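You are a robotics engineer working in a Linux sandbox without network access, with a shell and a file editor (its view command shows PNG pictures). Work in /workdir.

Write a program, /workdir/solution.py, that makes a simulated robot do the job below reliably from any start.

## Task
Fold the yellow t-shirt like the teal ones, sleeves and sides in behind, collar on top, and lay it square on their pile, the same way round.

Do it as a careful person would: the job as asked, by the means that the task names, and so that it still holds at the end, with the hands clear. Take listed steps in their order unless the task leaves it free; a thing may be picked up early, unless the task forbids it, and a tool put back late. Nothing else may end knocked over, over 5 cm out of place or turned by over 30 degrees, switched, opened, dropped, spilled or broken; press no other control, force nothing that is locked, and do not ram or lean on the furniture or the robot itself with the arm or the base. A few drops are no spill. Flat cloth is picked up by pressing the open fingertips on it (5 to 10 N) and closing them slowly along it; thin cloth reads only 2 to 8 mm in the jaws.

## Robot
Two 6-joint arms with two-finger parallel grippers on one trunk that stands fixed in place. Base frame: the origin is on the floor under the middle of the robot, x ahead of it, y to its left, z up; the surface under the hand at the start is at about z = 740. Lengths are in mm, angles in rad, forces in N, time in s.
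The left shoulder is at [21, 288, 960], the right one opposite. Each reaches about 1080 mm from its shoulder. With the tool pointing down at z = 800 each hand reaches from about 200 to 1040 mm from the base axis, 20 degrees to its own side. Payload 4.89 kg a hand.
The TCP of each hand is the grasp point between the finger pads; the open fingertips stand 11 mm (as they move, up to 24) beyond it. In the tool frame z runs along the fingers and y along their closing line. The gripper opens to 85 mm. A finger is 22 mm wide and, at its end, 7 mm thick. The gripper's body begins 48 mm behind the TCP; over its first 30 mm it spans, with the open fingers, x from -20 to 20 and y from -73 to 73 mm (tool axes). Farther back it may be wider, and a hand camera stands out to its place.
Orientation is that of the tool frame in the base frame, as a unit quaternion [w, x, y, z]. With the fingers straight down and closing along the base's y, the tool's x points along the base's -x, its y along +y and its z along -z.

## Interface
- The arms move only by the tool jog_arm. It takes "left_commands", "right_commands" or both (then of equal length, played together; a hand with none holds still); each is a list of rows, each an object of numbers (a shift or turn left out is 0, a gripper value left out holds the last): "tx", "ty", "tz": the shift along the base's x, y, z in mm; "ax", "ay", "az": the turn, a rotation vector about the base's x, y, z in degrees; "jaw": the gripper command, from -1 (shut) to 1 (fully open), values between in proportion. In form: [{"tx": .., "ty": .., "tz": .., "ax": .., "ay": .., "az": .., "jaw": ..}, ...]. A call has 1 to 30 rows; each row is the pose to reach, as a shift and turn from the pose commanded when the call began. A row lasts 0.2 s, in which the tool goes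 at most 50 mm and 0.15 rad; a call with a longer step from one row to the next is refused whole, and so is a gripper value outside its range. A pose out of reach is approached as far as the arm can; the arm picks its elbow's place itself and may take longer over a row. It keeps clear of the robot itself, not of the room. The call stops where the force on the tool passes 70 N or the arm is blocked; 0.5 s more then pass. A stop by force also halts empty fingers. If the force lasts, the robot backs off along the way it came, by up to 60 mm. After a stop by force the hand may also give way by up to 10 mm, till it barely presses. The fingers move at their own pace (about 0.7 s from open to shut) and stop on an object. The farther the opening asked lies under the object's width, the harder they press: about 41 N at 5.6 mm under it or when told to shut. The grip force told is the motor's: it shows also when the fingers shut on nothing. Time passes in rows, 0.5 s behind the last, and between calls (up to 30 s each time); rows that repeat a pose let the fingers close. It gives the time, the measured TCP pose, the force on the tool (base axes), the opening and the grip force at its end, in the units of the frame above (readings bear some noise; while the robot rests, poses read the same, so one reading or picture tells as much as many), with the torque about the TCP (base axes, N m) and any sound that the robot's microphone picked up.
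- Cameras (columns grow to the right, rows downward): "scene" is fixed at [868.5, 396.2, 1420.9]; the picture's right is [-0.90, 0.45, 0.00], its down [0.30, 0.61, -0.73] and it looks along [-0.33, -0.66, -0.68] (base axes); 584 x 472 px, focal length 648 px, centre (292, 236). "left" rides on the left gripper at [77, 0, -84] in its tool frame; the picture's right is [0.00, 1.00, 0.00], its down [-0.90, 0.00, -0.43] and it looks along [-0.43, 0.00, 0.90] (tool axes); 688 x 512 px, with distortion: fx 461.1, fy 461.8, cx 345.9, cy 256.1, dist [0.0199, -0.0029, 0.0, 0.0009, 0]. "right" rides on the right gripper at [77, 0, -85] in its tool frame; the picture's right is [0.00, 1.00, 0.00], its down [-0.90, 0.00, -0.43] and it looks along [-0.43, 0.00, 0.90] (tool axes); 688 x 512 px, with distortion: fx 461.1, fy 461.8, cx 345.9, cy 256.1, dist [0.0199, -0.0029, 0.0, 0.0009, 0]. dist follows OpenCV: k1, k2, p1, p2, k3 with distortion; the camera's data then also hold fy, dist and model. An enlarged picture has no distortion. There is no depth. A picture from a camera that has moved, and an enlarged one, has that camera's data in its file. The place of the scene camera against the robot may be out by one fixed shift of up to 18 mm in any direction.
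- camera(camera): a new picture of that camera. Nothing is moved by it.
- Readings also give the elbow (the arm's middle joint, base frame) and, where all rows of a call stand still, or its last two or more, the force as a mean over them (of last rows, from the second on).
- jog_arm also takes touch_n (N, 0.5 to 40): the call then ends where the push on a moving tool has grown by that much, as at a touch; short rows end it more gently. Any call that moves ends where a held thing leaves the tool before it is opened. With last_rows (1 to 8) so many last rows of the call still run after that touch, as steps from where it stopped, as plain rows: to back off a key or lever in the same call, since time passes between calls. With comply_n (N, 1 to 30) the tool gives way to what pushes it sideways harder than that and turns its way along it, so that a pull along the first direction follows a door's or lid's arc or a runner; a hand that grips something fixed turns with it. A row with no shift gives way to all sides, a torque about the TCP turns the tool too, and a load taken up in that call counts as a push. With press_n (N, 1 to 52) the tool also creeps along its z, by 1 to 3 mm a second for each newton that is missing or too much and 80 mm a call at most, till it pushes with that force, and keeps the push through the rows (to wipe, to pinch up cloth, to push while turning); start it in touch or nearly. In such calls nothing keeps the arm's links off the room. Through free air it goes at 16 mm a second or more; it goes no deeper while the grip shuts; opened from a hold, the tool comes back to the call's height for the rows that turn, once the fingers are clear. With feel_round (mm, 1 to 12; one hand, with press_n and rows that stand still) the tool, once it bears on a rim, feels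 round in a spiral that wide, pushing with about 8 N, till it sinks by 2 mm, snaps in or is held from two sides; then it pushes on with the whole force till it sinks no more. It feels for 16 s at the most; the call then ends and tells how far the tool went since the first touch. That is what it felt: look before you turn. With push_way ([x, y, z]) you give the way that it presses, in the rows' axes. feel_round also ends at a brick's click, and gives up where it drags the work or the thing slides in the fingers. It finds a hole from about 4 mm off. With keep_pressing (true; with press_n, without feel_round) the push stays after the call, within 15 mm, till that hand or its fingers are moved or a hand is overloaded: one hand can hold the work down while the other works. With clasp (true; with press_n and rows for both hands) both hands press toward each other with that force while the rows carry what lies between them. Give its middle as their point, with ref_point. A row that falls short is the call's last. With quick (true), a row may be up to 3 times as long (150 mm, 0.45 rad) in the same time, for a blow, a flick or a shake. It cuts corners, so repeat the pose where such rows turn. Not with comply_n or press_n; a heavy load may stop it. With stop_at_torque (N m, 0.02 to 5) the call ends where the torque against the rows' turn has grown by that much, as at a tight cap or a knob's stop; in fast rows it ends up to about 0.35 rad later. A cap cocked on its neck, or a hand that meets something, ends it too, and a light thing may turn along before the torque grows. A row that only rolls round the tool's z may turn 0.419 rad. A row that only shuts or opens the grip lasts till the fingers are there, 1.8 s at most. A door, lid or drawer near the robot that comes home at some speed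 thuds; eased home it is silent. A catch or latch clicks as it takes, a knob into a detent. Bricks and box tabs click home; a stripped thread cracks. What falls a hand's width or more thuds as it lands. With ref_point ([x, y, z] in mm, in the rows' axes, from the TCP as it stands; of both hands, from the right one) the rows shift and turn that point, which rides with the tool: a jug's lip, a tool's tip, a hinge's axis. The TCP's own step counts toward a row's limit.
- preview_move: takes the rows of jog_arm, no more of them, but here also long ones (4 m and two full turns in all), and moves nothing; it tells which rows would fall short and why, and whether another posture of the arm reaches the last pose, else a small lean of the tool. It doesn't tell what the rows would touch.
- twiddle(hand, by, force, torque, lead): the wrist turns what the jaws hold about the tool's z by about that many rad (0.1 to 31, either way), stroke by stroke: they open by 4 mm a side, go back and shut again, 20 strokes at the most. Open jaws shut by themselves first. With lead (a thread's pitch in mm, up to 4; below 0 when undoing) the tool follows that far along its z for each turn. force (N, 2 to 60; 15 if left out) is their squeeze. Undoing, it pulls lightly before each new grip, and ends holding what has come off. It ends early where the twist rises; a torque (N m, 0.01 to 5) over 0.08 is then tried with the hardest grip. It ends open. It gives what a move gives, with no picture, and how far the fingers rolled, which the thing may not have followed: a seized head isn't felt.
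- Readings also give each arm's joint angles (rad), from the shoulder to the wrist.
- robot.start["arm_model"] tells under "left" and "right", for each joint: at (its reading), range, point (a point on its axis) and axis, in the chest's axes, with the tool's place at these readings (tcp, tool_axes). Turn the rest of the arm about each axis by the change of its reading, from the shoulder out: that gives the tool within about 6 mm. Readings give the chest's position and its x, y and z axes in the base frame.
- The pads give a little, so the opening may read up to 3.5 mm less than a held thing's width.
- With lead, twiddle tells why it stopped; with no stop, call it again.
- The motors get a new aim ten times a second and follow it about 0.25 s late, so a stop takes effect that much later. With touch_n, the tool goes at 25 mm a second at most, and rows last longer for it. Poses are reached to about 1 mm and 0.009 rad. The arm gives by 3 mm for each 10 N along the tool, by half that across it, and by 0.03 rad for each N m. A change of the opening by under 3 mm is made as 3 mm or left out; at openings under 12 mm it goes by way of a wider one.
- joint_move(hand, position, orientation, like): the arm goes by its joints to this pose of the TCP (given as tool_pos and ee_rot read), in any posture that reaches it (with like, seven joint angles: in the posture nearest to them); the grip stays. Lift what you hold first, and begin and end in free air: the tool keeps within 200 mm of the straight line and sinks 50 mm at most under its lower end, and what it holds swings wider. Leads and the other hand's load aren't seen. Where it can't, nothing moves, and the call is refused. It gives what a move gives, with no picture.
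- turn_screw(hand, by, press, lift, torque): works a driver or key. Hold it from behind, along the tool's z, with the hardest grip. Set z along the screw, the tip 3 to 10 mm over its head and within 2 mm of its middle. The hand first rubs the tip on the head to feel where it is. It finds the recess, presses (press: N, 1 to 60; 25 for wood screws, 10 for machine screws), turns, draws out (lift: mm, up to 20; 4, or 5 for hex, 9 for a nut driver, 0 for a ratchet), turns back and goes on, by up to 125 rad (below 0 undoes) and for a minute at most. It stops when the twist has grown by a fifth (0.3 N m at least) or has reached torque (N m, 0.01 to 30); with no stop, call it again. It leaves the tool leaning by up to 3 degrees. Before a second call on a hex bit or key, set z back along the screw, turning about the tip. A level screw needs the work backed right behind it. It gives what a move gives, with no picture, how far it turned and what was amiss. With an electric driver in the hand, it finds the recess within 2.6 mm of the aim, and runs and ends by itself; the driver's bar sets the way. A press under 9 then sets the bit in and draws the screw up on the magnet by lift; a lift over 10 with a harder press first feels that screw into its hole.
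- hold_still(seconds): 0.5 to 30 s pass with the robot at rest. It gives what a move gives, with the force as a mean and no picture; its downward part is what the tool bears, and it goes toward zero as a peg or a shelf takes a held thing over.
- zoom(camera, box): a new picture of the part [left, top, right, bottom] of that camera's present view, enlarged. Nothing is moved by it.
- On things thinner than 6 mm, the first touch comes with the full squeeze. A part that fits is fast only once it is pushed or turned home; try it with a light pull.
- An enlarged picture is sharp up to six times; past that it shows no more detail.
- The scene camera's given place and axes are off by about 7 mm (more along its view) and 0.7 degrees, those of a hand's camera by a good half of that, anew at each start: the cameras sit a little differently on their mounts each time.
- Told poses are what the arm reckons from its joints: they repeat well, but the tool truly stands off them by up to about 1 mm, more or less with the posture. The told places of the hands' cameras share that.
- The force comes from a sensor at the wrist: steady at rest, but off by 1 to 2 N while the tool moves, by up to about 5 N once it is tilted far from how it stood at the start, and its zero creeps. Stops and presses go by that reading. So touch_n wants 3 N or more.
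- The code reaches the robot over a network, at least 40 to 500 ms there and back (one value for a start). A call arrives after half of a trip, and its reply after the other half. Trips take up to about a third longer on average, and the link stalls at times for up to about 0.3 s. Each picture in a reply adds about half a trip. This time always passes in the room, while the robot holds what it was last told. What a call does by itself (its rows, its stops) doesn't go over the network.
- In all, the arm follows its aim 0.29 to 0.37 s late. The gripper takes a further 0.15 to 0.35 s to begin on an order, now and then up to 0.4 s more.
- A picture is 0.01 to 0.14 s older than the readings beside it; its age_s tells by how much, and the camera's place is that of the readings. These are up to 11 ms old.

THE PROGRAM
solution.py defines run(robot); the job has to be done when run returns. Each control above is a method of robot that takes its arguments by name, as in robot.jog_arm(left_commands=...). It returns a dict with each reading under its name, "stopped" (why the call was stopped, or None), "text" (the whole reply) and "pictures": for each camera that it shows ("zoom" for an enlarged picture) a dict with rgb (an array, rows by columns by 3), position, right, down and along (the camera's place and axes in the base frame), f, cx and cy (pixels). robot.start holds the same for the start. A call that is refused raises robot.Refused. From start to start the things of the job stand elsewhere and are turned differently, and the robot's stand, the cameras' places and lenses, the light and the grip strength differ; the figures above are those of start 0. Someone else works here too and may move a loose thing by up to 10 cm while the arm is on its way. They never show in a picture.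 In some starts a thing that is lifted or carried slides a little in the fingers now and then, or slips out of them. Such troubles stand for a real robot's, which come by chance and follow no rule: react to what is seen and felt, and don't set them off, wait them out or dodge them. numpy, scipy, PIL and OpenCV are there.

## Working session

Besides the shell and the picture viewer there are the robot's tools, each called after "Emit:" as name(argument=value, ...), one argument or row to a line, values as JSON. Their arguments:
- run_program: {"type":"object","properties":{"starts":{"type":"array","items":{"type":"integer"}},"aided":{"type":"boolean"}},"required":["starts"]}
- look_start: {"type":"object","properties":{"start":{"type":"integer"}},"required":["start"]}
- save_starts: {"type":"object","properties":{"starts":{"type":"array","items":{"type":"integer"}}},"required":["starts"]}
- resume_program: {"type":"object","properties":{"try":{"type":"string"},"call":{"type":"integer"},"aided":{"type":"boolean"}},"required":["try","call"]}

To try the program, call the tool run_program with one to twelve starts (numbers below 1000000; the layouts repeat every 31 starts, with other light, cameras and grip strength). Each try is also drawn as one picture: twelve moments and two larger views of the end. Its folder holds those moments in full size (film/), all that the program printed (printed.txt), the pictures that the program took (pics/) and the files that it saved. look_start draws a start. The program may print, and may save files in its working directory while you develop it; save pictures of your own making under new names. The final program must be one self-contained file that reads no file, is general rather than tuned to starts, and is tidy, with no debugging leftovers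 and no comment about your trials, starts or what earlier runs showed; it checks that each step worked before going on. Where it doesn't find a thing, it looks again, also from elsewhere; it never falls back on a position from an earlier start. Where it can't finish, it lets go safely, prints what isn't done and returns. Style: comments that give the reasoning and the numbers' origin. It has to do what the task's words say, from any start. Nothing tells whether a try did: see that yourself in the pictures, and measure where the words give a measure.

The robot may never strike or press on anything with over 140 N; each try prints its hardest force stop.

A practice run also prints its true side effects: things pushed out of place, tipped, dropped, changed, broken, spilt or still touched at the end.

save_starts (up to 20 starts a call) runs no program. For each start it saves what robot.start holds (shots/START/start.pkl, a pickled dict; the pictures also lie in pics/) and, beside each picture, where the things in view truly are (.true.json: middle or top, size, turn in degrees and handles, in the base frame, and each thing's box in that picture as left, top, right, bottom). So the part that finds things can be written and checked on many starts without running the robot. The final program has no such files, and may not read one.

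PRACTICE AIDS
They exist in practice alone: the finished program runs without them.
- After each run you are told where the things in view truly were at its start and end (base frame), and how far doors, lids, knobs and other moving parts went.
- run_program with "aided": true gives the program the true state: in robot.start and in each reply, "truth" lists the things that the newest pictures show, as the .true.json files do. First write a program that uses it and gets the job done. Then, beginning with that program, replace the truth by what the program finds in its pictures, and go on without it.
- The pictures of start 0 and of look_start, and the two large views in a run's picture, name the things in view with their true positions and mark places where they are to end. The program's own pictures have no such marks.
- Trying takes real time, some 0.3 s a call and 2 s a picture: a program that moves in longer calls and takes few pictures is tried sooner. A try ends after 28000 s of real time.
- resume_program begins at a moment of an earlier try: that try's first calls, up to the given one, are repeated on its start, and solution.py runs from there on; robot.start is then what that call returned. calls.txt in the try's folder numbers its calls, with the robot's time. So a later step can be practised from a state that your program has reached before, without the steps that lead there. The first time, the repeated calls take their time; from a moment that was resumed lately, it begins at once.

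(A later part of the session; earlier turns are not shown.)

View /tmp/a.png

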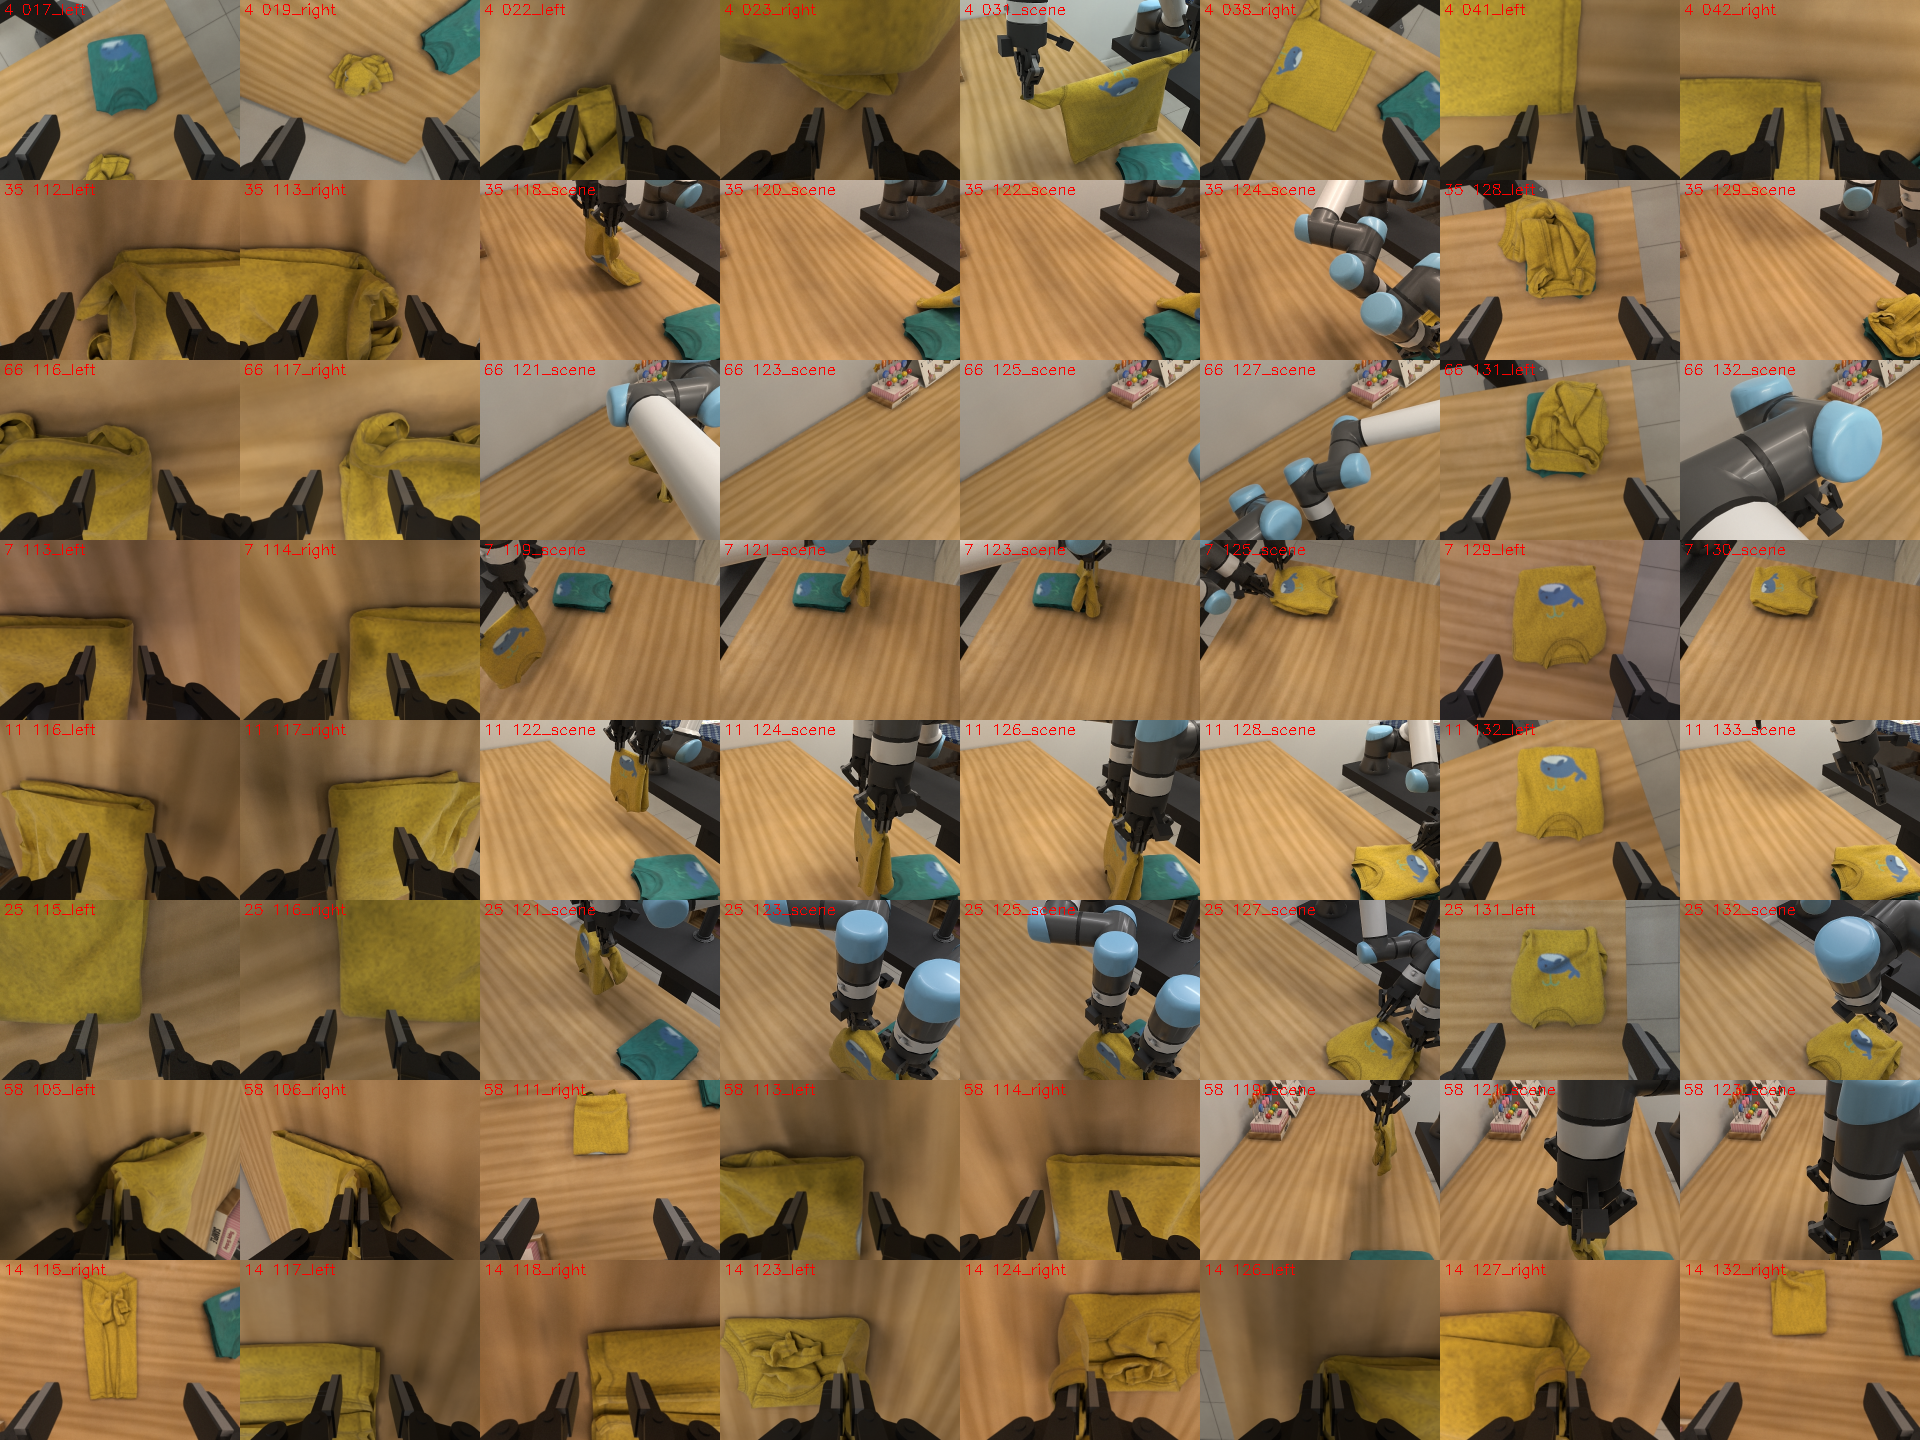

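```bash
cd /workdir; ls; wc -l src/*.py; cat src/a_head.py src/b_arms.py
```

```text
dev
pics
runs
shots
solution.py
src
start0
   70 src/a_head.py
  231 src/b_arms.py
  224 src/c_vision.py
  208 src/d_plan.py
  266 src/e_job.py
  999 total
"""Fold the yellow t-shirt and lay it square on the teal pile.

1. Survey the table: the free top, the pile and the shirt.
2. Open the heap: take its two farthest ends, stretch it and lay it down, till the hem shows.
3. Hang it by the hem corners and lay it flat, face down, collar toward the robot.
4. Fold each side in by its sleeve, which leaves a strip as wide as the pile.
5. Lift the strip by the shoulders, lay its lower half on the pile and the upper half over that.

Every step starts from a new picture, and a step that failed leads back to an earlier one.
Lengths are in mm and angles in degrees, in the base frame.
"""
import itertools

import cv2
import numpy as np
from scipy import ndimage
from scipy.spatial.transform import Rotation

HANDS = ("left", "right")
UP = np.array([0.0, 0.0, 1.0])
TABLE = 740.0   # the table top, as given; pinches feel for it by force
TIP = 24.0      # the shut fingertips stand this far beyond the TCP
TRAVEL = 900.0  # fingertip height that clears a heap (110 mm)
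LOW_TRAVEL = 815.0  # and one that still clears the pile

# The shirt, measured lying flat.
LENGTH, WIDTH = 425.0, 312.0
INSET = 18.0                          # a pinch this far in from an edge has cloth under both fingers
HEM_SPAN, HEM_DROP = WIDTH - 2 * INSET, LENGTH - INSET   # between hem pinches, and hanging below them
CUFF_SPAN, CUFF_DROP = 445.0, 295.0   # the same for pinches at the cuffs

PILE_TOP, PILE_EDGE = 782.0, 770.0
GAP = 30.0
P = {}


def note(*a):
    import re
    with open("log.txt", "a") as f:
        print(re.sub(r"np.float\d+|(?<=\.\d\d)\d+", "", " ".join(map(str, a)).replace("\n", "")), file=f)


class Setback(Exception):
    """A step did not come off; the shirt has to be looked at anew."""


def unit(angle):
    return np.array([np.cos(np.radians(angle)), np.sin(np.radians(angle))])


def bearing(vector):
    return float(np.degrees(np.arctan2(vector[1], vector[0])))


def wrap(angle):
    return (angle + 180.0) % 360.0 - 180.0


def norm(vector):
    return np.linalg.norm(vector, axis=-1)


def left_of(vector):
    return np.array([-vector[1], vector[0]])


def at(point, z):
    return np.array([point[0], point[1], z], float)


# ---------------------------------------------------------------- arm model
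# A pose is [x, y, z, yaw, lean x, lean y]: the place of the shut fingertips, the turn about
# the vertical (the jaws close across that bearing, the camera trails it) and the lean of the
# fingers from straight down, as an angle along the way they point.

LIFT = np.array([0, 0, 1.0, 0, 0, 0])
DOWN = Rotation.from_quat([0, 1, 0, 0])
# Base axes and link lengths as robot.start["arm_model"] gives them. Both wrists stand 134 mm
# inward of their arm's plane.
BASE = {"left": np.array([60.0, 420.0, 960.0]), "right": np.array([60.0, -420.0, 960.0])}
INWARD = {"left": -1.0, "right": 1.0}
UPPER_ARM, FOREARM, WRIST_OFFSET, WRIST_LINK, WRIST_TO_TCP = 425.0, 392.0, 134.0, 100.0, 242.0
PARK = {"left": np.array([490.0, 600, 1030, 20, 0, 0]), "right": np.array([490.0, -600, 1030, -20, 0, 0])}


def rotation(pose):
    pose = np.asarray(pose, float)
    zero = np.zeros(pose.shape[:-1])
    lean = Rotation.from_rotvec(np.stack([pose[..., 5], -pose[..., 4], zero], -1), degrees=True)
    return lean * Rotation.from_rotvec(np.stack([zero, zero, pose[..., 3]], -1), degrees=True) * DOWN


def tcp(pose):
    return pose[..., :3] - TIP * rotation(pose).apply(UP)


def arm_bearing(hand, point):
    return bearing(np.asarray(point)[:2] - BASE[hand][:2])


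def near_yaw(hand, point, yaw):
    """The same yaw, counted from the middle of the last joint's range."""
    middle = arm_bearing(hand, point)
    return middle + wrap(yaw - middle)


def arm_shape(hand, poses):
    """Balls that cover the arm in each pose, their radii, and the room (mm) that the pose
    leaves to the arm's limits, the robot's body and the table."""
    x, y, z = rotation(poses).as_matrix().transpose(2, 0, 1)
    base, tip = BASE[hand], poses[:, :3]
    wrist = tip - (TIP + WRIST_TO_TCP) * z
    out = wrist - base
    radius = np.maximum(norm(out[:, :2]), WRIST_OFFSET + 1)
    swing = np.arctan2(out[:, 1], out[:, 0]) - INWARD[hand] * np.arcsin(WRIST_OFFSET / radius)
    ahead = np.stack([np.cos(swing), np.sin(swing), 0 * swing], 1)
    across = np.cross(UP, ahead)
    side = INWARD[hand] * across
    link = np.cross(z, across)
    link /= norm(link)[:, None] + 1e-9
    knuckle = wrist - WRIST_LINK * link
    forward, rise = ((knuckle - base) * ahead).sum(1), knuckle[:, 2] - base[2]
    span = np.hypot(forward, rise)
    lift = np.arctan2(rise, forward) + np.arccos(
        np.clip((UPPER_ARM ** 2 + span ** 2 - FOREARM ** 2) / (2 * UPPER_ARM * span), -1, 1))
    elbow = base + UPPER_ARM * (np.cos(lift)[:, None] * ahead + np.sin(lift)[:, None] * UP)
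    column = np.tile(base, (len(poses), 1))
    # (from, to, radius, balls); the radii are a little over what preview_move lets pass.
    parts = [(column - 160 * UP, column + 20 * UP, 62, 4), (base + 144 * side, elbow + 144 * side, 52, 9),
             (elbow + 177 * side, elbow - 25 * side, 80, 4), (elbow, knuckle - 127 * side, 46, 9),
             (knuckle - 132 * side, knuckle - 27 * side, 64, 4), (knuckle - 30 * link, wrist, 43, 5),
             (wrist - 40 * z, tip - 100 * z, 42, 7), (tip - 84 * z - 35 * y, tip - 84 * z + 35 * y, 25, 3),
             (tip - 120 * z - 30 * x, tip - 120 * z + 85 * x, 22, 5), (tip - 50 * z, tip - 15 * z, 18, 2)]
    balls = np.concatenate([np.linspace(a, b, n, axis=1) for a, b, _, n in parts], 1)
    radii = np.concatenate([np.full(n, float(r)) for _, _, r, n in parts])
    own = (norm(balls[:, :13, None] - balls[:, None, 30:]) - radii[:13, None] - radii[30:]).min((1, 2))
    # The beam that carries the arms ends at x = 160 and z = 798.
    beam = (norm(np.maximum(balls[:, 30:, ::2] - [160, 798], 0)) - radii[30:]).min(1)
    table = (balls[:, 13:-2, 2] - radii[13:-2]).min(1) - TABLE
    roll = 170 - np.abs(poses[:, 3] - np.degrees(swing))
    room = np.min([UPPER_ARM + FOREARM - span - 8, span - 190, radius - 190, own - 16, beam - 13, table - 10,
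                   2 * (roll - 12)], 0)
    return balls, radii, room


def joint_room(left_poses, right_poses):
    """Room (mm) for every pairing of a left and a right pose."""
    (a, radii, room_a), (b, _, room_b) = arm_shape("left", left_poses), arm_shape("right", right_poses)
    a, b = a.reshape(-1, 3).astype(np.float32), b.reshape(-1, 3).astype(np.float32)
    apart = np.sqrt(np.maximum((a * a).sum(1)[:, None] + (b * b).sum(1) - 2 * a @ b.T, 0))
    apart = apart.reshape(len(left_poses), len(radii), len(right_poses), len(radii))
    gap = ((apart - radii.astype(np.float32)).min(3) - radii[:, None]).min(1)
    return np.minimum(gap, np.minimum(room_a[:, None], room_b))


ANY_LEAN = np.array([[0, 0]] + [size * unit(way) for size in (14, 28, 42, 56) for way in range(0, 360, 45)])


def stop(point, z, yaw, flat=False, liked=(0, 0)):
    """The poses to choose from at one point of a path, each with how its lean differs from the liked one.
    With flat, both fingertips have to meet the table together, so the hand may lean only about
    the line that the jaws close along."""
    leans = np.outer([0, 8, -8, 16, -16, 24, -24, 32, -32], unit(yaw)) if flat else np.vstack(
        [np.outer([1, 0.75, 0.5], liked), ANY_LEAN])
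    return np.c_[np.tile([point[0], point[1], z, yaw], (len(leans), 1)), leans, leans - liked]


def fixed(pose):
    return np.r_[pose, 0, 0][None]


def choose_postures(left_stops, right_stops):
    """Pick one pose at each stop for both hands, as upright and as steady as room allows
    (dynamic programming). Gives the cost, the least room and the two paths."""
    total, back, rooms = None, [], []
    for k, (left, right) in enumerate(zip(left_stops, right_stops)):
        room = joint_room(left, right)
        cost = (norm(left[:, 6:])[:, None] + norm(right[:, 6:])) * 0.4
        cost += np.maximum(15 - room, 0) + 20 * np.maximum(-room, 0)
        if k:
            change = [norm(now[:, None, 6:] - before[k - 1][:, 6:])
                      for now, before in ((left, left_stops), (right, right_stops))]
            change = [size * (0.1 + size / 80) for size in change]
            by_left = change[0][:, :, None] + total
            by_right = by_left.min(1)[:, None, :] + change[1]
            back.append((by_left.argmin(1), by_right.argmin(2)))
            cost += by_right.min(2)
        total = cost
        rooms.append(room)
    picks = [np.unravel_index(total.argmin(), total.shape)]
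    for from_left, from_right in back[::-1]:
        i, j = picks[0]
        picks.insert(0, (from_left[i, from_right[i, j]], from_right[i, j]))
    paths = {"left": [s[i, :6] for s, (i, _) in zip(left_stops, picks)],
             "right": [s[j, :6] for s, (_, j) in zip(right_stops, picks)]}
    return float(total.min()), min(room[pick] for room, pick in zip(rooms, picks)), paths


def path_room(paths):
    """The least room along the straight pieces of two paths of equal length."""
    left, right = (np.concatenate([np.linspace(a, b, 8) for a, b in zip(paths[h], paths[h][1:])]) for h in HANDS)
    return float(np.diag(joint_room(left, right)).min())


# ---------------------------------------------------------------- motion

def jog_row(shift, turn, opening):
    row = dict(zip(("tx", "ty", "tz", "ax", "ay", "az"), map(float, np.r_[shift, turn])))
    if opening is not None:
        row["jaw"] = float(np.clip(opening / 42.5 - 1, -1, 1))
    return row


class Arms:
    def __init__(self, robot):
        self.robot, self.reading = robot, robot.start

    def measured(self, hand):
        w, x, y, z = self.reading[hand + "_ee_rot"]
        return np.array(self.reading[hand + "_tool_pos"], float), Rotation.from_quat([x, y, z, w])

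    def pose(self, hand):
        place, turn = self.measured(hand)
        fingers = turn.apply(UP)
        lean = np.degrees(np.arccos(np.clip(-fingers[2], -1, 1))) * unit(bearing(fingers))
        upright = rotation([0, 0, 0, 0, *lean]) * DOWN.inv()
        yaw = bearing((upright.inv() * turn).apply([-1, 0, 0]))
        return np.r_[place + TIP * fingers, near_yaw(hand, place, yaw), lean]

    def width(self, hand):
        return self.reading[hand + "_width"]

    def force(self, hand):
        return np.array(self.reading[hand + "_ft_force"], float)

    def jog(self, **arguments):
        self.reading = L = self.robot.jog_arm(**arguments)
        note("   jog", L.get("clock"), *[f"{h[0]} {np.round(self.pose(h)).astype(int)} F{L[h+'_ft_force']} w{L[h+'_width']}" for h in HANDS if h+"_commands" in arguments], L["stopped"] or "", *[k for k in L if "reach" in k or "sound" in k])  # DEV

    def follow(self, paths, step=45.0, opening=None):
        """Move the hands together through their poses, by step mm a row at the most."""
        rows = {hand: [self.pose(hand)] for hand in paths}
        for poses in zip(*paths.values()):
            count = 1
            for hand, pose in zip(paths, poses):
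                last = rows[hand][-1]
                turn = np.hypot(pose[3] - last[3], norm(pose[4:] - last[4:]))
                # A row may turn 8.6 degrees; leaning also swings the TCP about the fingertips.
                count = max(count, np.ceil(norm(tcp(pose) - tcp(last)) / step), np.ceil(turn / 7.5))
            for hand, pose in zip(paths, poses):
                rows[hand] += list(np.linspace(rows[hand][-1], pose, int(count) + 1)[1:])
        for first in range(1, len(rows[hand]), 30):
            commands = {}
            for hand, poses in rows.items():
                place, turn = tcp(poses[first - 1]), rotation(poses[first - 1])
                commands[hand + "_commands"] = [
                    jog_row(tcp(pose) - place, (rotation(pose) * turn.inv()).as_rotvec(degrees=True), opening)
                    for pose in poses[first:first + 30]]
            self.jog(**commands)
            if self.reading["stopped"]:
                raise Setback("a move was stopped: " + self.reading["stopped"])
            if any(norm(self.pose(hand)[:3] - poses[first:first + 30][-1][:3]) > 15 for hand, poses in rows.items()):
                raise Setback("a hand fell short of its path")

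    def withdraw(self, hands):
        """Draw the fingers back out of the cloth: along their length where there is room, else upward."""
        now = {hand: self.pose(hand) for hand in HANDS}
        options = []
        for share in (1, 0.5, 0, -0.5):
            goal = dict(now)
            for hand in hands:
                back = -45 * share * rotation(now[hand]).apply(UP)[:2]
                goal[hand] = now[hand] + np.r_[back, 60, 0, 0, 0]
            options.append((min(path_room({hand: [now[hand], goal[hand]] for hand in HANDS}), 0) + share, goal))
        goal = max(options, key=lambda option: option[0])[1]
        self.follow({hand: [goal[hand]] for hand in hands})

    def travel(self, goals, opening=None):
        """Bring empty hands to poses by a way that keeps them over the things and off each other."""
        now = {hand: self.pose(hand) for hand in HANDS}
        goal = {**now, **goals}

        ways = [[]] if all(norm(now[h][:2] - goal[h][:2]) < 40 for h in HANDS) else []
        for height in (TRAVEL, LOW_TRAVEL):
            start, end = ({h: np.r_[p[h][:2], max(p[h][2], height), p[h][3:]] for h in HANDS} for p in (now, goal))
            ways.append([start, end])
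            for hand, other in (HANDS, HANDS[::-1]):
                ways.append([start, {hand: end[hand], other: start[other]}, end])
                ways.append([start, {hand: start[hand], other: PARK[other]}, {hand: end[hand], other: PARK[other]}, end])
            ways.append([start, PARK, end])
        best = None
        for way in ways:
            paths = {h: [p[h] for p in [now] + way + [goal]] for h in HANDS}
            room = path_room(paths)
            if best is None or room > best[0] + 3:
                best = room, paths
            if room > 0:
                break
        self.follow({h: path[1:] for h, path in best[1].items()}, opening=opening)
```

```bash
cd /workdir; cat src/c_vision.py
```

```text
# ---------------------------------------------------------------- pictures

def to_pixels(picture, points):
    ray = np.asarray(points, float) - picture["position"]
    depth = np.maximum(ray @ picture["along"], 1.0)
    x, y = (np.clip(ray @ picture[axis] / depth, -2, 2) for axis in ("right", "down"))
    k1, k2, p1, p2, k3 = picture.get("dist", np.zeros(5))
    r = x * x + y * y
    gain = 1 + r * (k1 + r * (k2 + r * k3))
    x, y = x * gain + 2 * p1 * x * y + p2 * (r + 2 * x * x), y * gain + p1 * (r + 2 * y * y) + 2 * p2 * x * y
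    return np.stack([picture["cx"] + picture["f"] * x, picture["cy"] + picture.get("fy", picture["f"]) * y], -1)


def to_plane(picture, pixels, z):
    matrix = np.array([[picture["f"], 0, picture["cx"]], [0, picture.get("fy", picture["f"]), picture["cy"]],
                       [0, 0, 1]])
    flat = cv2.undistortPoints(np.asarray(pixels, float).reshape(-1, 1, 2), matrix,
                               np.asarray(picture.get("dist", np.zeros(5)), float))[:, 0]
    ray = np.outer(flat[:, 0], picture["right"]) + np.outer(flat[:, 1], picture["down"]) + picture["along"]
    return (picture["position"] + ray * ((z - picture["position"][2]) / np.minimum(ray[:, 2:], -0.05)))[:, :2]


class View:
    """One picture, sorted by colour. Ratios of the channels do not change with shade, and
    taking them against the wood of the same picture takes out the camera's colour cast."""

    def __init__(self, picture):
        self.picture = picture
        rgb = cv2.GaussianBlur(picture["rgb"].astype(np.float32), (0, 0), 1.0)
        self.grey = picture["rgb"].astype(np.float32).mean(2)
        red, green, blue = np.log(rgb + 4).transpose(2, 0, 1)
        cool, pale = green - red, blue - green
        lit = rgb.max(2) > 25
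        warm = (rgb.max(2) > 45) & (cool < -0.1) & (pale < -0.27) & (2 * cool - pale < 0.25)
        if warm.mean() > 0.03:
            cool, pale = cool - np.median(cool[warm]) - 0.27, pale - np.median(pale[warm]) - 0.47
        # As (cool, pale): wood (-0.27, -0.47), yellow (-0.24, -1.05), teal (0.7, -0.08),
        # the print's blue (0.4, 0.25), floor and robot about (-0.08, -0.08).
        self.yellow = lit & (2 * cool - pale > 0.2) & (pale < -0.62) & (cool < 0.1)
        self.wood = (rgb.max(2) > 40) & (np.abs(2 * cool - pale + 0.07) < 0.14) & (pale < -0.3)
        self.teal = (cool > 0.25) & (pale < 0.4 * cool - 0.15)
        self.blue = lit & (cool > 0.15) & (pale > 0.4 * cool - 0.1)
        # Hidden from view: beyond the frame, and behind the dark fingers that reach in from below.
        dark = (rgb.max(2) < 110) & (pale > -0.3) & (cool < 0.1)
        dark[:len(dark) // 2] = False
        labels, _ = ndimage.label(dark)
        self.hidden = np.isin(labels, labels[-1][labels[-1] > 0])
        self.hidden[[0, -1]] = self.hidden[:, [0, -1]] = True

    def sample(self, image, points, z, outside=0.0):
        """The image's values where the given points, at height z, show."""
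        points = np.asarray(points, float)
        pixels = to_pixels(self.picture, np.concatenate([points, np.full(points.shape[:-1] + (1,), z)], -1))
        return ndimage.map_coordinates(image.astype(np.float32), np.moveaxis(pixels[..., ::-1], -1, 0), order=1,
                                       cval=outside)

    def patch(self, mask, z):
        """The largest patch of a mask as an Outline at height z, or None."""
        mask = cv2.morphologyEx(mask.astype(np.uint8), cv2.MORPH_OPEN, np.ones((3, 3), np.uint8))
        mask = cv2.morphologyEx(mask, cv2.MORPH_CLOSE, np.ones((5, 5), np.uint8))
        contours, _ = cv2.findContours(mask, cv2.RETR_EXTERNAL, cv2.CHAIN_APPROX_NONE)
        pixels = max(contours, key=cv2.contourArea, default=None)
        if pixels is None or cv2.contourArea(pixels) < 1200:
            return None
        pixels = pixels[:, 0]
        cut = ndimage.binary_dilation(self.hidden, iterations=5)[pixels[:, 1], pixels[:, 0]].sum() > 3
        return Outline(to_plane(self.picture, pixels, z), self, whole=not cut)

    def cloth(self, colour):
        """A shirt's colour together with its print, which may reach the outline."""
        labels, _ = ndimage.label(ndimage.binary_dilation(self.blue, iterations=3))
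        mask = colour.copy()
        for label, box in enumerate(ndimage.find_objects(labels), 1):
            spot = labels[box] == label
            rim = ndimage.binary_dilation(spot, iterations=3) & ~spot
            if rim.any() and colour[box][rim].mean() > 0.3:
                mask[box] |= spot
        return mask

    def shirt(self, z=TABLE + 5):
        return self.patch(self.cloth(self.yellow), z)


class Outline:
    """A closed outline, anticlockwise, with a point every 2 mm."""
    SPACING = 2.0

    def __init__(self, points, view, whole):
        if cv2.contourArea(points.astype(np.float32), oriented=True) < 0:
            points = points[::-1]
        points = ndimage.gaussian_filter1d(points, 1.0, axis=0, mode="wrap")
        ring = np.vstack([points, points[:1]])
        run = np.r_[0, np.cumsum(norm(np.diff(ring, axis=0)))]
        even = np.arange(0, run[-1], self.SPACING)
        self.points = np.c_[np.interp(even, run, ring[:, 0]), np.interp(even, run, ring[:, 1])]
        self.view, self.whole = view, whole
        moments = cv2.moments(self.points.astype(np.float32))
        self.area = moments["m00"]
        self.centre = np.array([moments["m10"], moments["m01"]]) / self.area

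    def depth(self, point):
        """How far a point lies inside."""
        return cv2.pointPolygonTest(self.points.astype(np.float32), (float(point[0]), float(point[1])), True)

    def grip_near(self, point, radius=34.0):
        """The middle of the cloth that lies within radius of a point on the outline."""
        offsets = np.mgrid[-radius:radius:3, -radius:radius:3].reshape(2, -1).T
        return np.mean([point + step for step in offsets[norm(offsets) < radius] if self.depth(point + step) > 0], 0)

    def onward(self, index, length):
        return self.points[(index + int(round(length / self.SPACING))) % len(self.points)]

    def corners(self, arm=26, least=50):
        """Indices where the outline turns left by least degrees or more, judged over arm mm."""
        index = np.arange(len(self.points))
        before, after = self.points - self.onward(index, -arm), self.onward(index, arm) - self.points
        turn = np.degrees(np.arctan2(before[:, 0] * after[:, 1] - before[:, 1] * after[:, 0], (before * after).sum(1)))
        peak = ndimage.maximum_filter1d(turn, int(arm / self.SPACING) * 2 + 1, mode="wrap")
        return index[(turn == peak) & (turn > least)]


class Frame:
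    """Axes on a shirt: along from the middle of its hem toward its collar, across to the left of that."""

    def __init__(self, origin, heading):
        self.origin, self.heading = np.asarray(origin, float), float(heading)
        self.axes = np.array([unit(heading), unit(heading + 90)])

    def point(self, along, across):
        return self.origin + np.stack(np.broadcast_arrays(along, across), -1) @ self.axes

    def local(self, points):
        return (points - self.origin) @ self.axes.T

    def edge(self, outline, side, along, reach=4.0):
        """How far the outline reaches out to one side (1 or -1) at each distance along; nan off its ends."""
        local = self.local(outline.points)
        near = np.abs(local[:, 0] - np.reshape(along, (-1, 1))) < reach
        return np.where(near.any(1), np.where(near, side * local[:, 1], -np.inf).max(1), np.nan)

    def length(self, outline, across=70.0):
        local = self.local(outline.points)
        return local[np.abs(local[:, 1]) < across, 0].max(initial=0)


def find_hem(shirt):
    """The frame and the two corners of the hem, if it lies open: a nearly straight edge as long as
    the shirt is wide, with the body going off squarely from both of its ends."""
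    found, count = [], len(shirt.points)
    for i, j in itertools.permutations(shirt.corners(arm=30, least=35), 2):
        a, b = shirt.points[i], shirt.points[j]
        edge = shirt.points[(i + np.arange((j - i) % count)) % count]
        width = norm(b - a)
        if not WIDTH - 65 < width < WIDTH + 25 or len(edge) * shirt.SPACING > 1.25 * width:
            continue
        frame = Frame((a + b) / 2, bearing(b - a) + 90)
        bow = np.abs(frame.local(edge)[:, 0]).max()
        sides = np.array([frame.edge(shirt, side, [60, 110, 160]) for side in (1, -1)])
        if np.isnan(sides).any():
            continue
        # The hem's seam is a dark line, about 14 mm in, that keeps its distance from the edge.
        inward = edge[8:-8, None] + np.arange(6, 41, 2)[:, None] * frame.axes[0]
        shade = np.log(shirt.view.sample(shirt.view.grey, inward, TABLE + 4, 1) + 1)
        shade = np.median(shade - np.median(shade, 1, keepdims=True), 0)
        seam = -shade[:9].min()
        flaw = bow + np.abs(sides.sum(0) - WIDTH).mean() / 2 + abs(width - WIDTH) / 3 + np.abs(np.diff(sides, axis=0)).mean() / 6
        found.append((flaw - 300 * min(seam, 0.08), frame, a, b))
        note("hem?", a.round(), b.round(), dict(bow=bow, width=width, seam=seam, flaw=flaw), sides.round().tolist())
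    best = min(found, key=lambda entry: entry[0], default=None)
    return best[1:] if best and best[0] < 45 else None


def face_up(shirt, frame):
    """The print (about 3000 square mm of blue) is on the chest."""
    along, across = np.meshgrid(np.arange(170, 310, 4), np.arange(-100, 100, 4))
    return 16 * shirt.view.sample(shirt.view.blue, frame.point(along, across), TABLE + 4).sum() > 1200


def body_frame(shirt, hem):
    """The frame along the middle between the side seams, if the whole body lies flat."""
    along = np.arange(30, 191, 10)
    left, right = hem.edge(shirt, 1, along), hem.edge(shirt, -1, along)
    note("body", (left + right).round(), hem.length(shirt), shirt.area)
    if not np.all(np.abs(left + right - WIDTH) < 32) or hem.length(shirt) < LENGTH - 40:
        return None
    slope, offset = np.polyfit(along, (left - right) / 2, 1)
    return Frame(hem.point(0, offset), hem.heading + np.degrees(np.arctan(slope)))


class Pile:
    """The top teal shirt: its size, and a frame from the middle of its folded end toward its collar."""

    def __init__(self, outline):
        centre, size, turn = cv2.minAreaRect(outline.points.astype(np.float32))
        heading = turn + 90 * (size[1] > size[0])
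        self.length, self.width, self.centre = max(size), min(size), np.array(centre)
        along, across = np.meshgrid(np.arange(-100, 101, 5), np.arange(-70, 71, 5))
        blue = outline.view.sample(outline.view.blue, Frame(centre, heading).point(along, across), PILE_EDGE)
        # The print is on the half away from the collar.
        heading += 180 * ((blue * along).sum() > 0)
        self.frame = Frame(self.centre - self.length / 2 * unit(heading), wrap(heading))


class TableMap:
    """Where the table top is bare (or bears only the shirt), on a 10 mm grid."""
    X, Y = np.arange(100.0, 1300, 10), np.arange(-1100.0, 1100, 10)

    def __init__(self, views):
        grid = np.stack(np.meshgrid(self.X, self.Y, indexing="ij"), -1)
        # Seen from beside the table, its legs pass for top as well; so the views vote.
        seen = [view.sample(~ndimage.binary_dilation(view.hidden, iterations=8), grid, TABLE) > 0.5 for view in views]
        bare = [view.sample(view.wood | view.cloth(view.yellow), grid, TABLE) > 0.5 for view in views]
        free = np.sum(np.logical_and(seen, bare), 0) > 0.7 * np.sum(seen, 0)
        free = ndimage.binary_closing(free, np.ones((3, 3)), iterations=2)
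        labels, _ = ndimage.label(ndimage.binary_opening(free, iterations=2))
        self.free = labels == 1 + np.argmax(np.bincount(labels.ravel(), minlength=2)[1:])
        self.margins = 10 * (ndimage.distance_transform_edt(self.free) - ndimage.distance_transform_edt(~self.free))

    def margin(self, points):
        """How far points lie inside the free top."""
        cells = (np.asarray(points) - [self.X[0], self.Y[0]]) / 10
        return ndimage.map_coordinates(self.margins, np.moveaxis(cells, -1, 0), order=1, cval=-200.0) - 5
```

```bash
cd /workdir; cat src/d_plan.py
```

```text
# ---------------------------------------------------------------- where to work
# A two-handed carry is a list of stations [x, y, z, line, span, trail]: the middle between the
# fingertips, the bearing from the right hand to the left (90 is side by side), their distance,
# and how far the fingers should lean toward the left of that line.

SIDE = {"left": 1.0, "right": -1.0}


def station(middle, z, line, span, trail=0.0):
    return np.r_[middle[:2], z, 90.0 + wrap(line - 90.0), span, trail]


def between(left, right, z=TABLE):
    return station((left + right) / 2, z, bearing(left - right), norm((left - right)[:2]))


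def hand_point(place, hand):
    return place[:2] + SIDE[hand] * place[4] / 2 * unit(place[3])


def yaw_options(hand, path, yaws, pinching):
    """The stops of one hand for the two best of the yaws that it may begin with.
    The path gives a point, a height, a turn and a liked lean for each stop."""
    options = []
    for rank, yaw in enumerate(yaws):
        yaw = near_yaw(hand, path[0][0], yaw)
        stops = [stop(point, z, yaw + turn, pinching and k == 0, liked) for k, (point, z, turn, liked) in enumerate(path)]
        costs = [(0.4 * norm(s[:, 6:]) + 5 * np.maximum(15 - arm_shape(hand, s)[2], 0)).min() for s in stops]
        options.append((costs[0] + sum(costs) + 3 * (rank // 2), stops))
    return [stops for _, stops in sorted(options, key=lambda option: option[0])[:2]]


def plan_pair(tracks, yaws, begin=None):
    """Postures for two hands that start with a pinch, or in the poses begin.
    Gives the cost, the least room and the paths."""
    options = []
    for hand in HANDS:
        options.append(yaw_options(hand, tracks[hand], yaws[hand], pinching=begin is None))
        if begin:
            options[-1][0][0] = fixed(begin[hand])
    return min((choose_postures(left, right) for left, right in itertools.product(*options)), key=lambda plan: plan[0])


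def plan_carry(stations, yaws, begin=None):
    """The hands turn with their line, so that the cloth is not wrung."""
    return plan_pair({hand: [(hand_point(s, hand), s[2], s[3] - stations[0][3], s[5] * unit(s[3] + 90))
                             for s in stations] for hand in HANDS}, yaws, begin)


def arc(start, end, way, height, count=7):
    """The track that turns a point of the cloth over like a page. It is lower than a half circle, so that
    it does not drag the rest; coming down, the fingers lean back along the cloth (the bearing way)."""
    radius = norm(end - start) / 2
    return [(start + (1 - np.cos(t)) / 2 * (end - start), TABLE + P.get("rise", 0.82) * radius * np.sin(t) + height * t / np.pi,
             0, P.get("lean", 42) * max(-np.cos(t), 0) ** 0.5 * unit(way)) for t in np.linspace(0, np.pi, count)]


def plan_fold(moves, way, height, count=7):
    """Turn two points over together, each given with its start and end. Gives the cost, the least room, the
    paths and the hand that takes the first point."""
    plans = []
    for hands in (HANDS, HANDS[::-1]):
        tracks = {hand: arc(start, end, way, height, count) for hand, (start, end) in zip(hands, moves)}
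        if abs(wrap(bearing(tracks["left"][0][0] - tracks["right"][0][0]) - 90)) < 130:
            plans.append(plan_pair(tracks, square_to(way + 90)) + (hands[0],))
    return min(plans, key=lambda plan: plan[0])


def plan_single(path, yaws):
    """The hand and the poses for a one-handed move, the other arm parked."""
    plans = []
    for hand in HANDS:
        parked = [fixed(PARK[HANDS[hand == "left"]])] * len(path)
        for stops in yaw_options(hand, path, yaws, pinching=True):
            cost, room, paths = choose_postures(*((stops, parked) if hand == "left" else (parked, stops)))
            plans.append((cost + norm(path[0][0] - BASE[hand][:2]) / 100, room, hand, paths[hand]))
    return min(plans, key=lambda plan: plan[0])[1:]


def hang_and_lay(pinch, drop, end, way, lean=0.0):
    """Stations that lift cloth till it hangs drop mm long, stretch it (from the third station to the
    fourth) and lay it down at 45 degrees along the bearing way, to finish at the station end."""
    hang = station(end[:2] - (drop + 50) * unit(way), TABLE + drop + 25, *end[3:5])
    rise, raised = pinch.copy(), pinch + 0.3 * (hang - pinch)
    rise[2], raised[2] = TABLE + 0.45 * drop, hang[2] + 30
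    stations = [pinch, rise, np.r_[raised[:4], pinch[4], 0], np.r_[raised[:4], end[4], 0]]
    stations += list(np.linspace(stations[-1], hang, 2 + int(abs(hang[3] - raised[3]) / 35))[1:])
    trail = -lean * unit(way) @ unit(end[3] + 90)
    slope = [(drop * k, drop * k * 0.88 + 3 * (1 - k), trail * max(0, 0.7 - k)) for k in (1, 0.8, 0.6, 0.4, 0.2)]
    return stations + [station(end[:2] - back * unit(way), TABLE + height, *end[3:5], lean)
                       for back, height, lean in slope + [(25, 26, trail), (0, 14, trail)]]


def strain(hand, points):
    """A quick guess at how awkward points on the table are: a hand stands upright from
    380 to 880 mm from its arm's base."""
    distance = norm(points - BASE[hand][:2])
    return np.maximum(distance - 860, 0) ** 2 / 200 + np.maximum(400 - distance, 0) ** 2 / 200


class Site:
    """Candidate places for the shirt on the table: the middle of its hem and the bearing of its collar."""

    def __init__(self, table, headings):
        x, y, heading = np.meshgrid(np.arange(300, 1001, 20), np.arange(-700, 601, 20), headings)
        self.table, self.hem, self.heading = table, np.c_[x.ravel(), y.ravel()].astype(float), heading.ravel()

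    def point(self, along, across):
        up = unit(self.heading)
        return self.hem + (along * up + across * left_of(up)).T

    def crowding(self, outline, wanted):
        """Cost of an outline (one half of it, as along and across) coming nearer than wanted to anything."""
        rim = np.concatenate([np.linspace(a, b, 4) for a, b in zip(outline, outline[1:])])
        margin = np.min([self.table.margin(self.point(s, sign * v)) for s, v in rim for sign in (1, 0, -1)], 0)
        return np.maximum(wanted - margin, 0) ** 2 / 30

    def best(self, cost, count):
        """The cheapest places that differ from each other."""
        picks = []
        for k in np.argsort(cost)[:3000]:
            if all(norm(self.hem[k] - self.hem[j]) + 3 * abs(self.heading[k] - self.heading[j]) > 55 for j in picks):
                picks.append(k)
                if len(picks) == count:
                    break
        return [(cost[k], self.hem[k], float(self.heading[k])) for k in picks]


def square_to(line):
    """Yaws at which the jaws close at right angles to the line between the hands."""
    return {hand: (line, line + 180) for hand in HANDS}


def clear_of_heap(line):
    """Yaws that keep the hand cameras off what lies between the hands."""
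    return square_to(line)


def hem_station(hem, heading, turn=-90):
    """The pinches on a hem. With the usual turn, the right hand has the corner left of the heading."""
    return station(hem + INSET * unit(heading), TABLE, heading + turn, HEM_SPAN)


def side_fold(frame, side, corner=(24, 140), cuff=(315, 215)):
    """The starts and ends of a side's hem corner and cuff, mirrored in the line of its fold."""
    grips = [(*corner, P.get("hhalf", 86), P.get("hallow", 0)), (*cuff, P.get("shalf", 93), P.get("allow", 10))]
    return [(frame.point(s, side * v), frame.point(s, side * (2 * half - v + allow))) for s, v, half, allow in grips]


def choose_bench(table):
    """Where to lay the shirt for folding: face down with the collar toward the robot, so that
    turning the folded shirt over brings its collar to the far side, as on the pile."""
    site = Site(table, np.arange(100, 261, 10))
    cost = site.crowding([(0, 0), (0, 160), (250, 165), (270, 225), (370, 240), (LENGTH + 15, 90), (LENGTH + 15, 0)], 45)
    for hand in HANDS:
        cost += strain(hand, site.point(INSET, -SIDE[hand] * HEM_SPAN / 2))
        cost += strain(hand, site.point(LENGTH - 40, -SIDE[hand] * 65))
    for side in (1, -1):
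        corner, cuff = site.point(24, side * 140), site.point(315, side * 215)
        cost += np.minimum(strain("left", corner) + strain("right", cuff), strain("left", cuff) + strain("right", corner))
    rated = []
    for guess, hem, heading in site.best(cost + 0.1 * np.abs(site.heading - 180), P.get("benches", 14)):
        end, frame = hem_station(hem, heading), Frame(hem, heading)
        costs = [plan_carry(hang_and_lay(end, HEM_DROP, end, heading + 180, 40)[-1:-8:-3], square_to(end[3]))[0]]
        costs += [plan_fold(side_fold(frame, side), heading + 90 * side, 20, 3)[0] for side in (1, -1)]
        costs += [plan_fold([(frame.point(INSET, v), frame.point(LENGTH - 40, v)) for v in (65, -65)], heading + 180, 26, 3)[0]]
        rated.append((guess + sum(costs), hem, heading, np.round([guess] + costs)))
    note("benches", *sorted(rated, key=lambda entry: entry[0])[:2])
    return min(rated, key=lambda entry: entry[0])[:3]


def swap_sites(table, length, wing):
    """Places where the hem points at the robot, so that either hand can take either corner.
    The cloth reaches length mm from the hem, and wing mm to each side at its far end."""
    site = Site(table, np.r_[np.arange(-140, -39, 10), np.arange(40, 141, 10)])
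    cost = site.crowding([(-15, 0), (-15, 160), (150, 160)], 45)
    cost += site.crowding([(150, 160), (length - 70, 165), (length, wing), (length, 0)], 15)
    corners = [site.point(INSET, across) for across in (HEM_SPAN / 2, -HEM_SPAN / 2)]
    cost += np.sum([strain(hand, corner) for hand in HANDS for corner in corners], 0)
    bisector = np.mean([np.degrees(np.arctan2(*(site.hem - BASE[hand][:2]).T[::-1])) for hand in HANDS], 0)
    return site, cost + (np.abs(wrap(site.heading - bisector)) - 90) ** 2 / 20


def swap_cost(hem, heading):
    grips = [hem_station(hem, heading, turn) for turn in (90, -90)]
    return sum(plan_carry([grip], square_to(grip[3]))[0] for grip in grips)


def plan_opening(table, pinch):
    """Hang the shirt by its cuffs and lay it so that its hem comes to lie at a swap site."""
    site, cost = swap_sites(table, CUFF_DROP + 30, CUFF_SPAN / 2)
    ranked = []
    for turn in (90, -90):
        line = 90 + wrap(site.heading + turn - 90)
        extra = np.maximum(np.abs(line - 90) - 110, 0) * 20 + np.abs(line - pinch[3]) * 0.05
        for hand in HANDS:
            across = SIDE[hand] * np.sign(turn) * CUFF_SPAN / 2
            extra += 0.3 * (strain(hand, site.point(CUFF_DROP + 10, across)) + strain(hand, site.point(-40, across)))
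        ranked += [(guess + swap_cost(hem, heading), hem, heading, turn) for guess, hem, heading in site.best(cost + extra, 10)]
    plans = []
    for guess, hem, heading, turn in sorted(ranked, key=lambda entry: entry[0])[:4]:
        end = station(hem + (CUFF_DROP + 10) * unit(heading), TABLE, heading + turn, CUFF_SPAN)
        stations = hang_and_lay(pinch, CUFF_DROP, end, heading)
        effort, room, paths = plan_carry(stations, clear_of_heap(pinch[3]))
        plans.append((guess + 0.3 * effort, room, stations, paths, hem, heading))
    return min(plans, key=lambda plan: plan[0])
```

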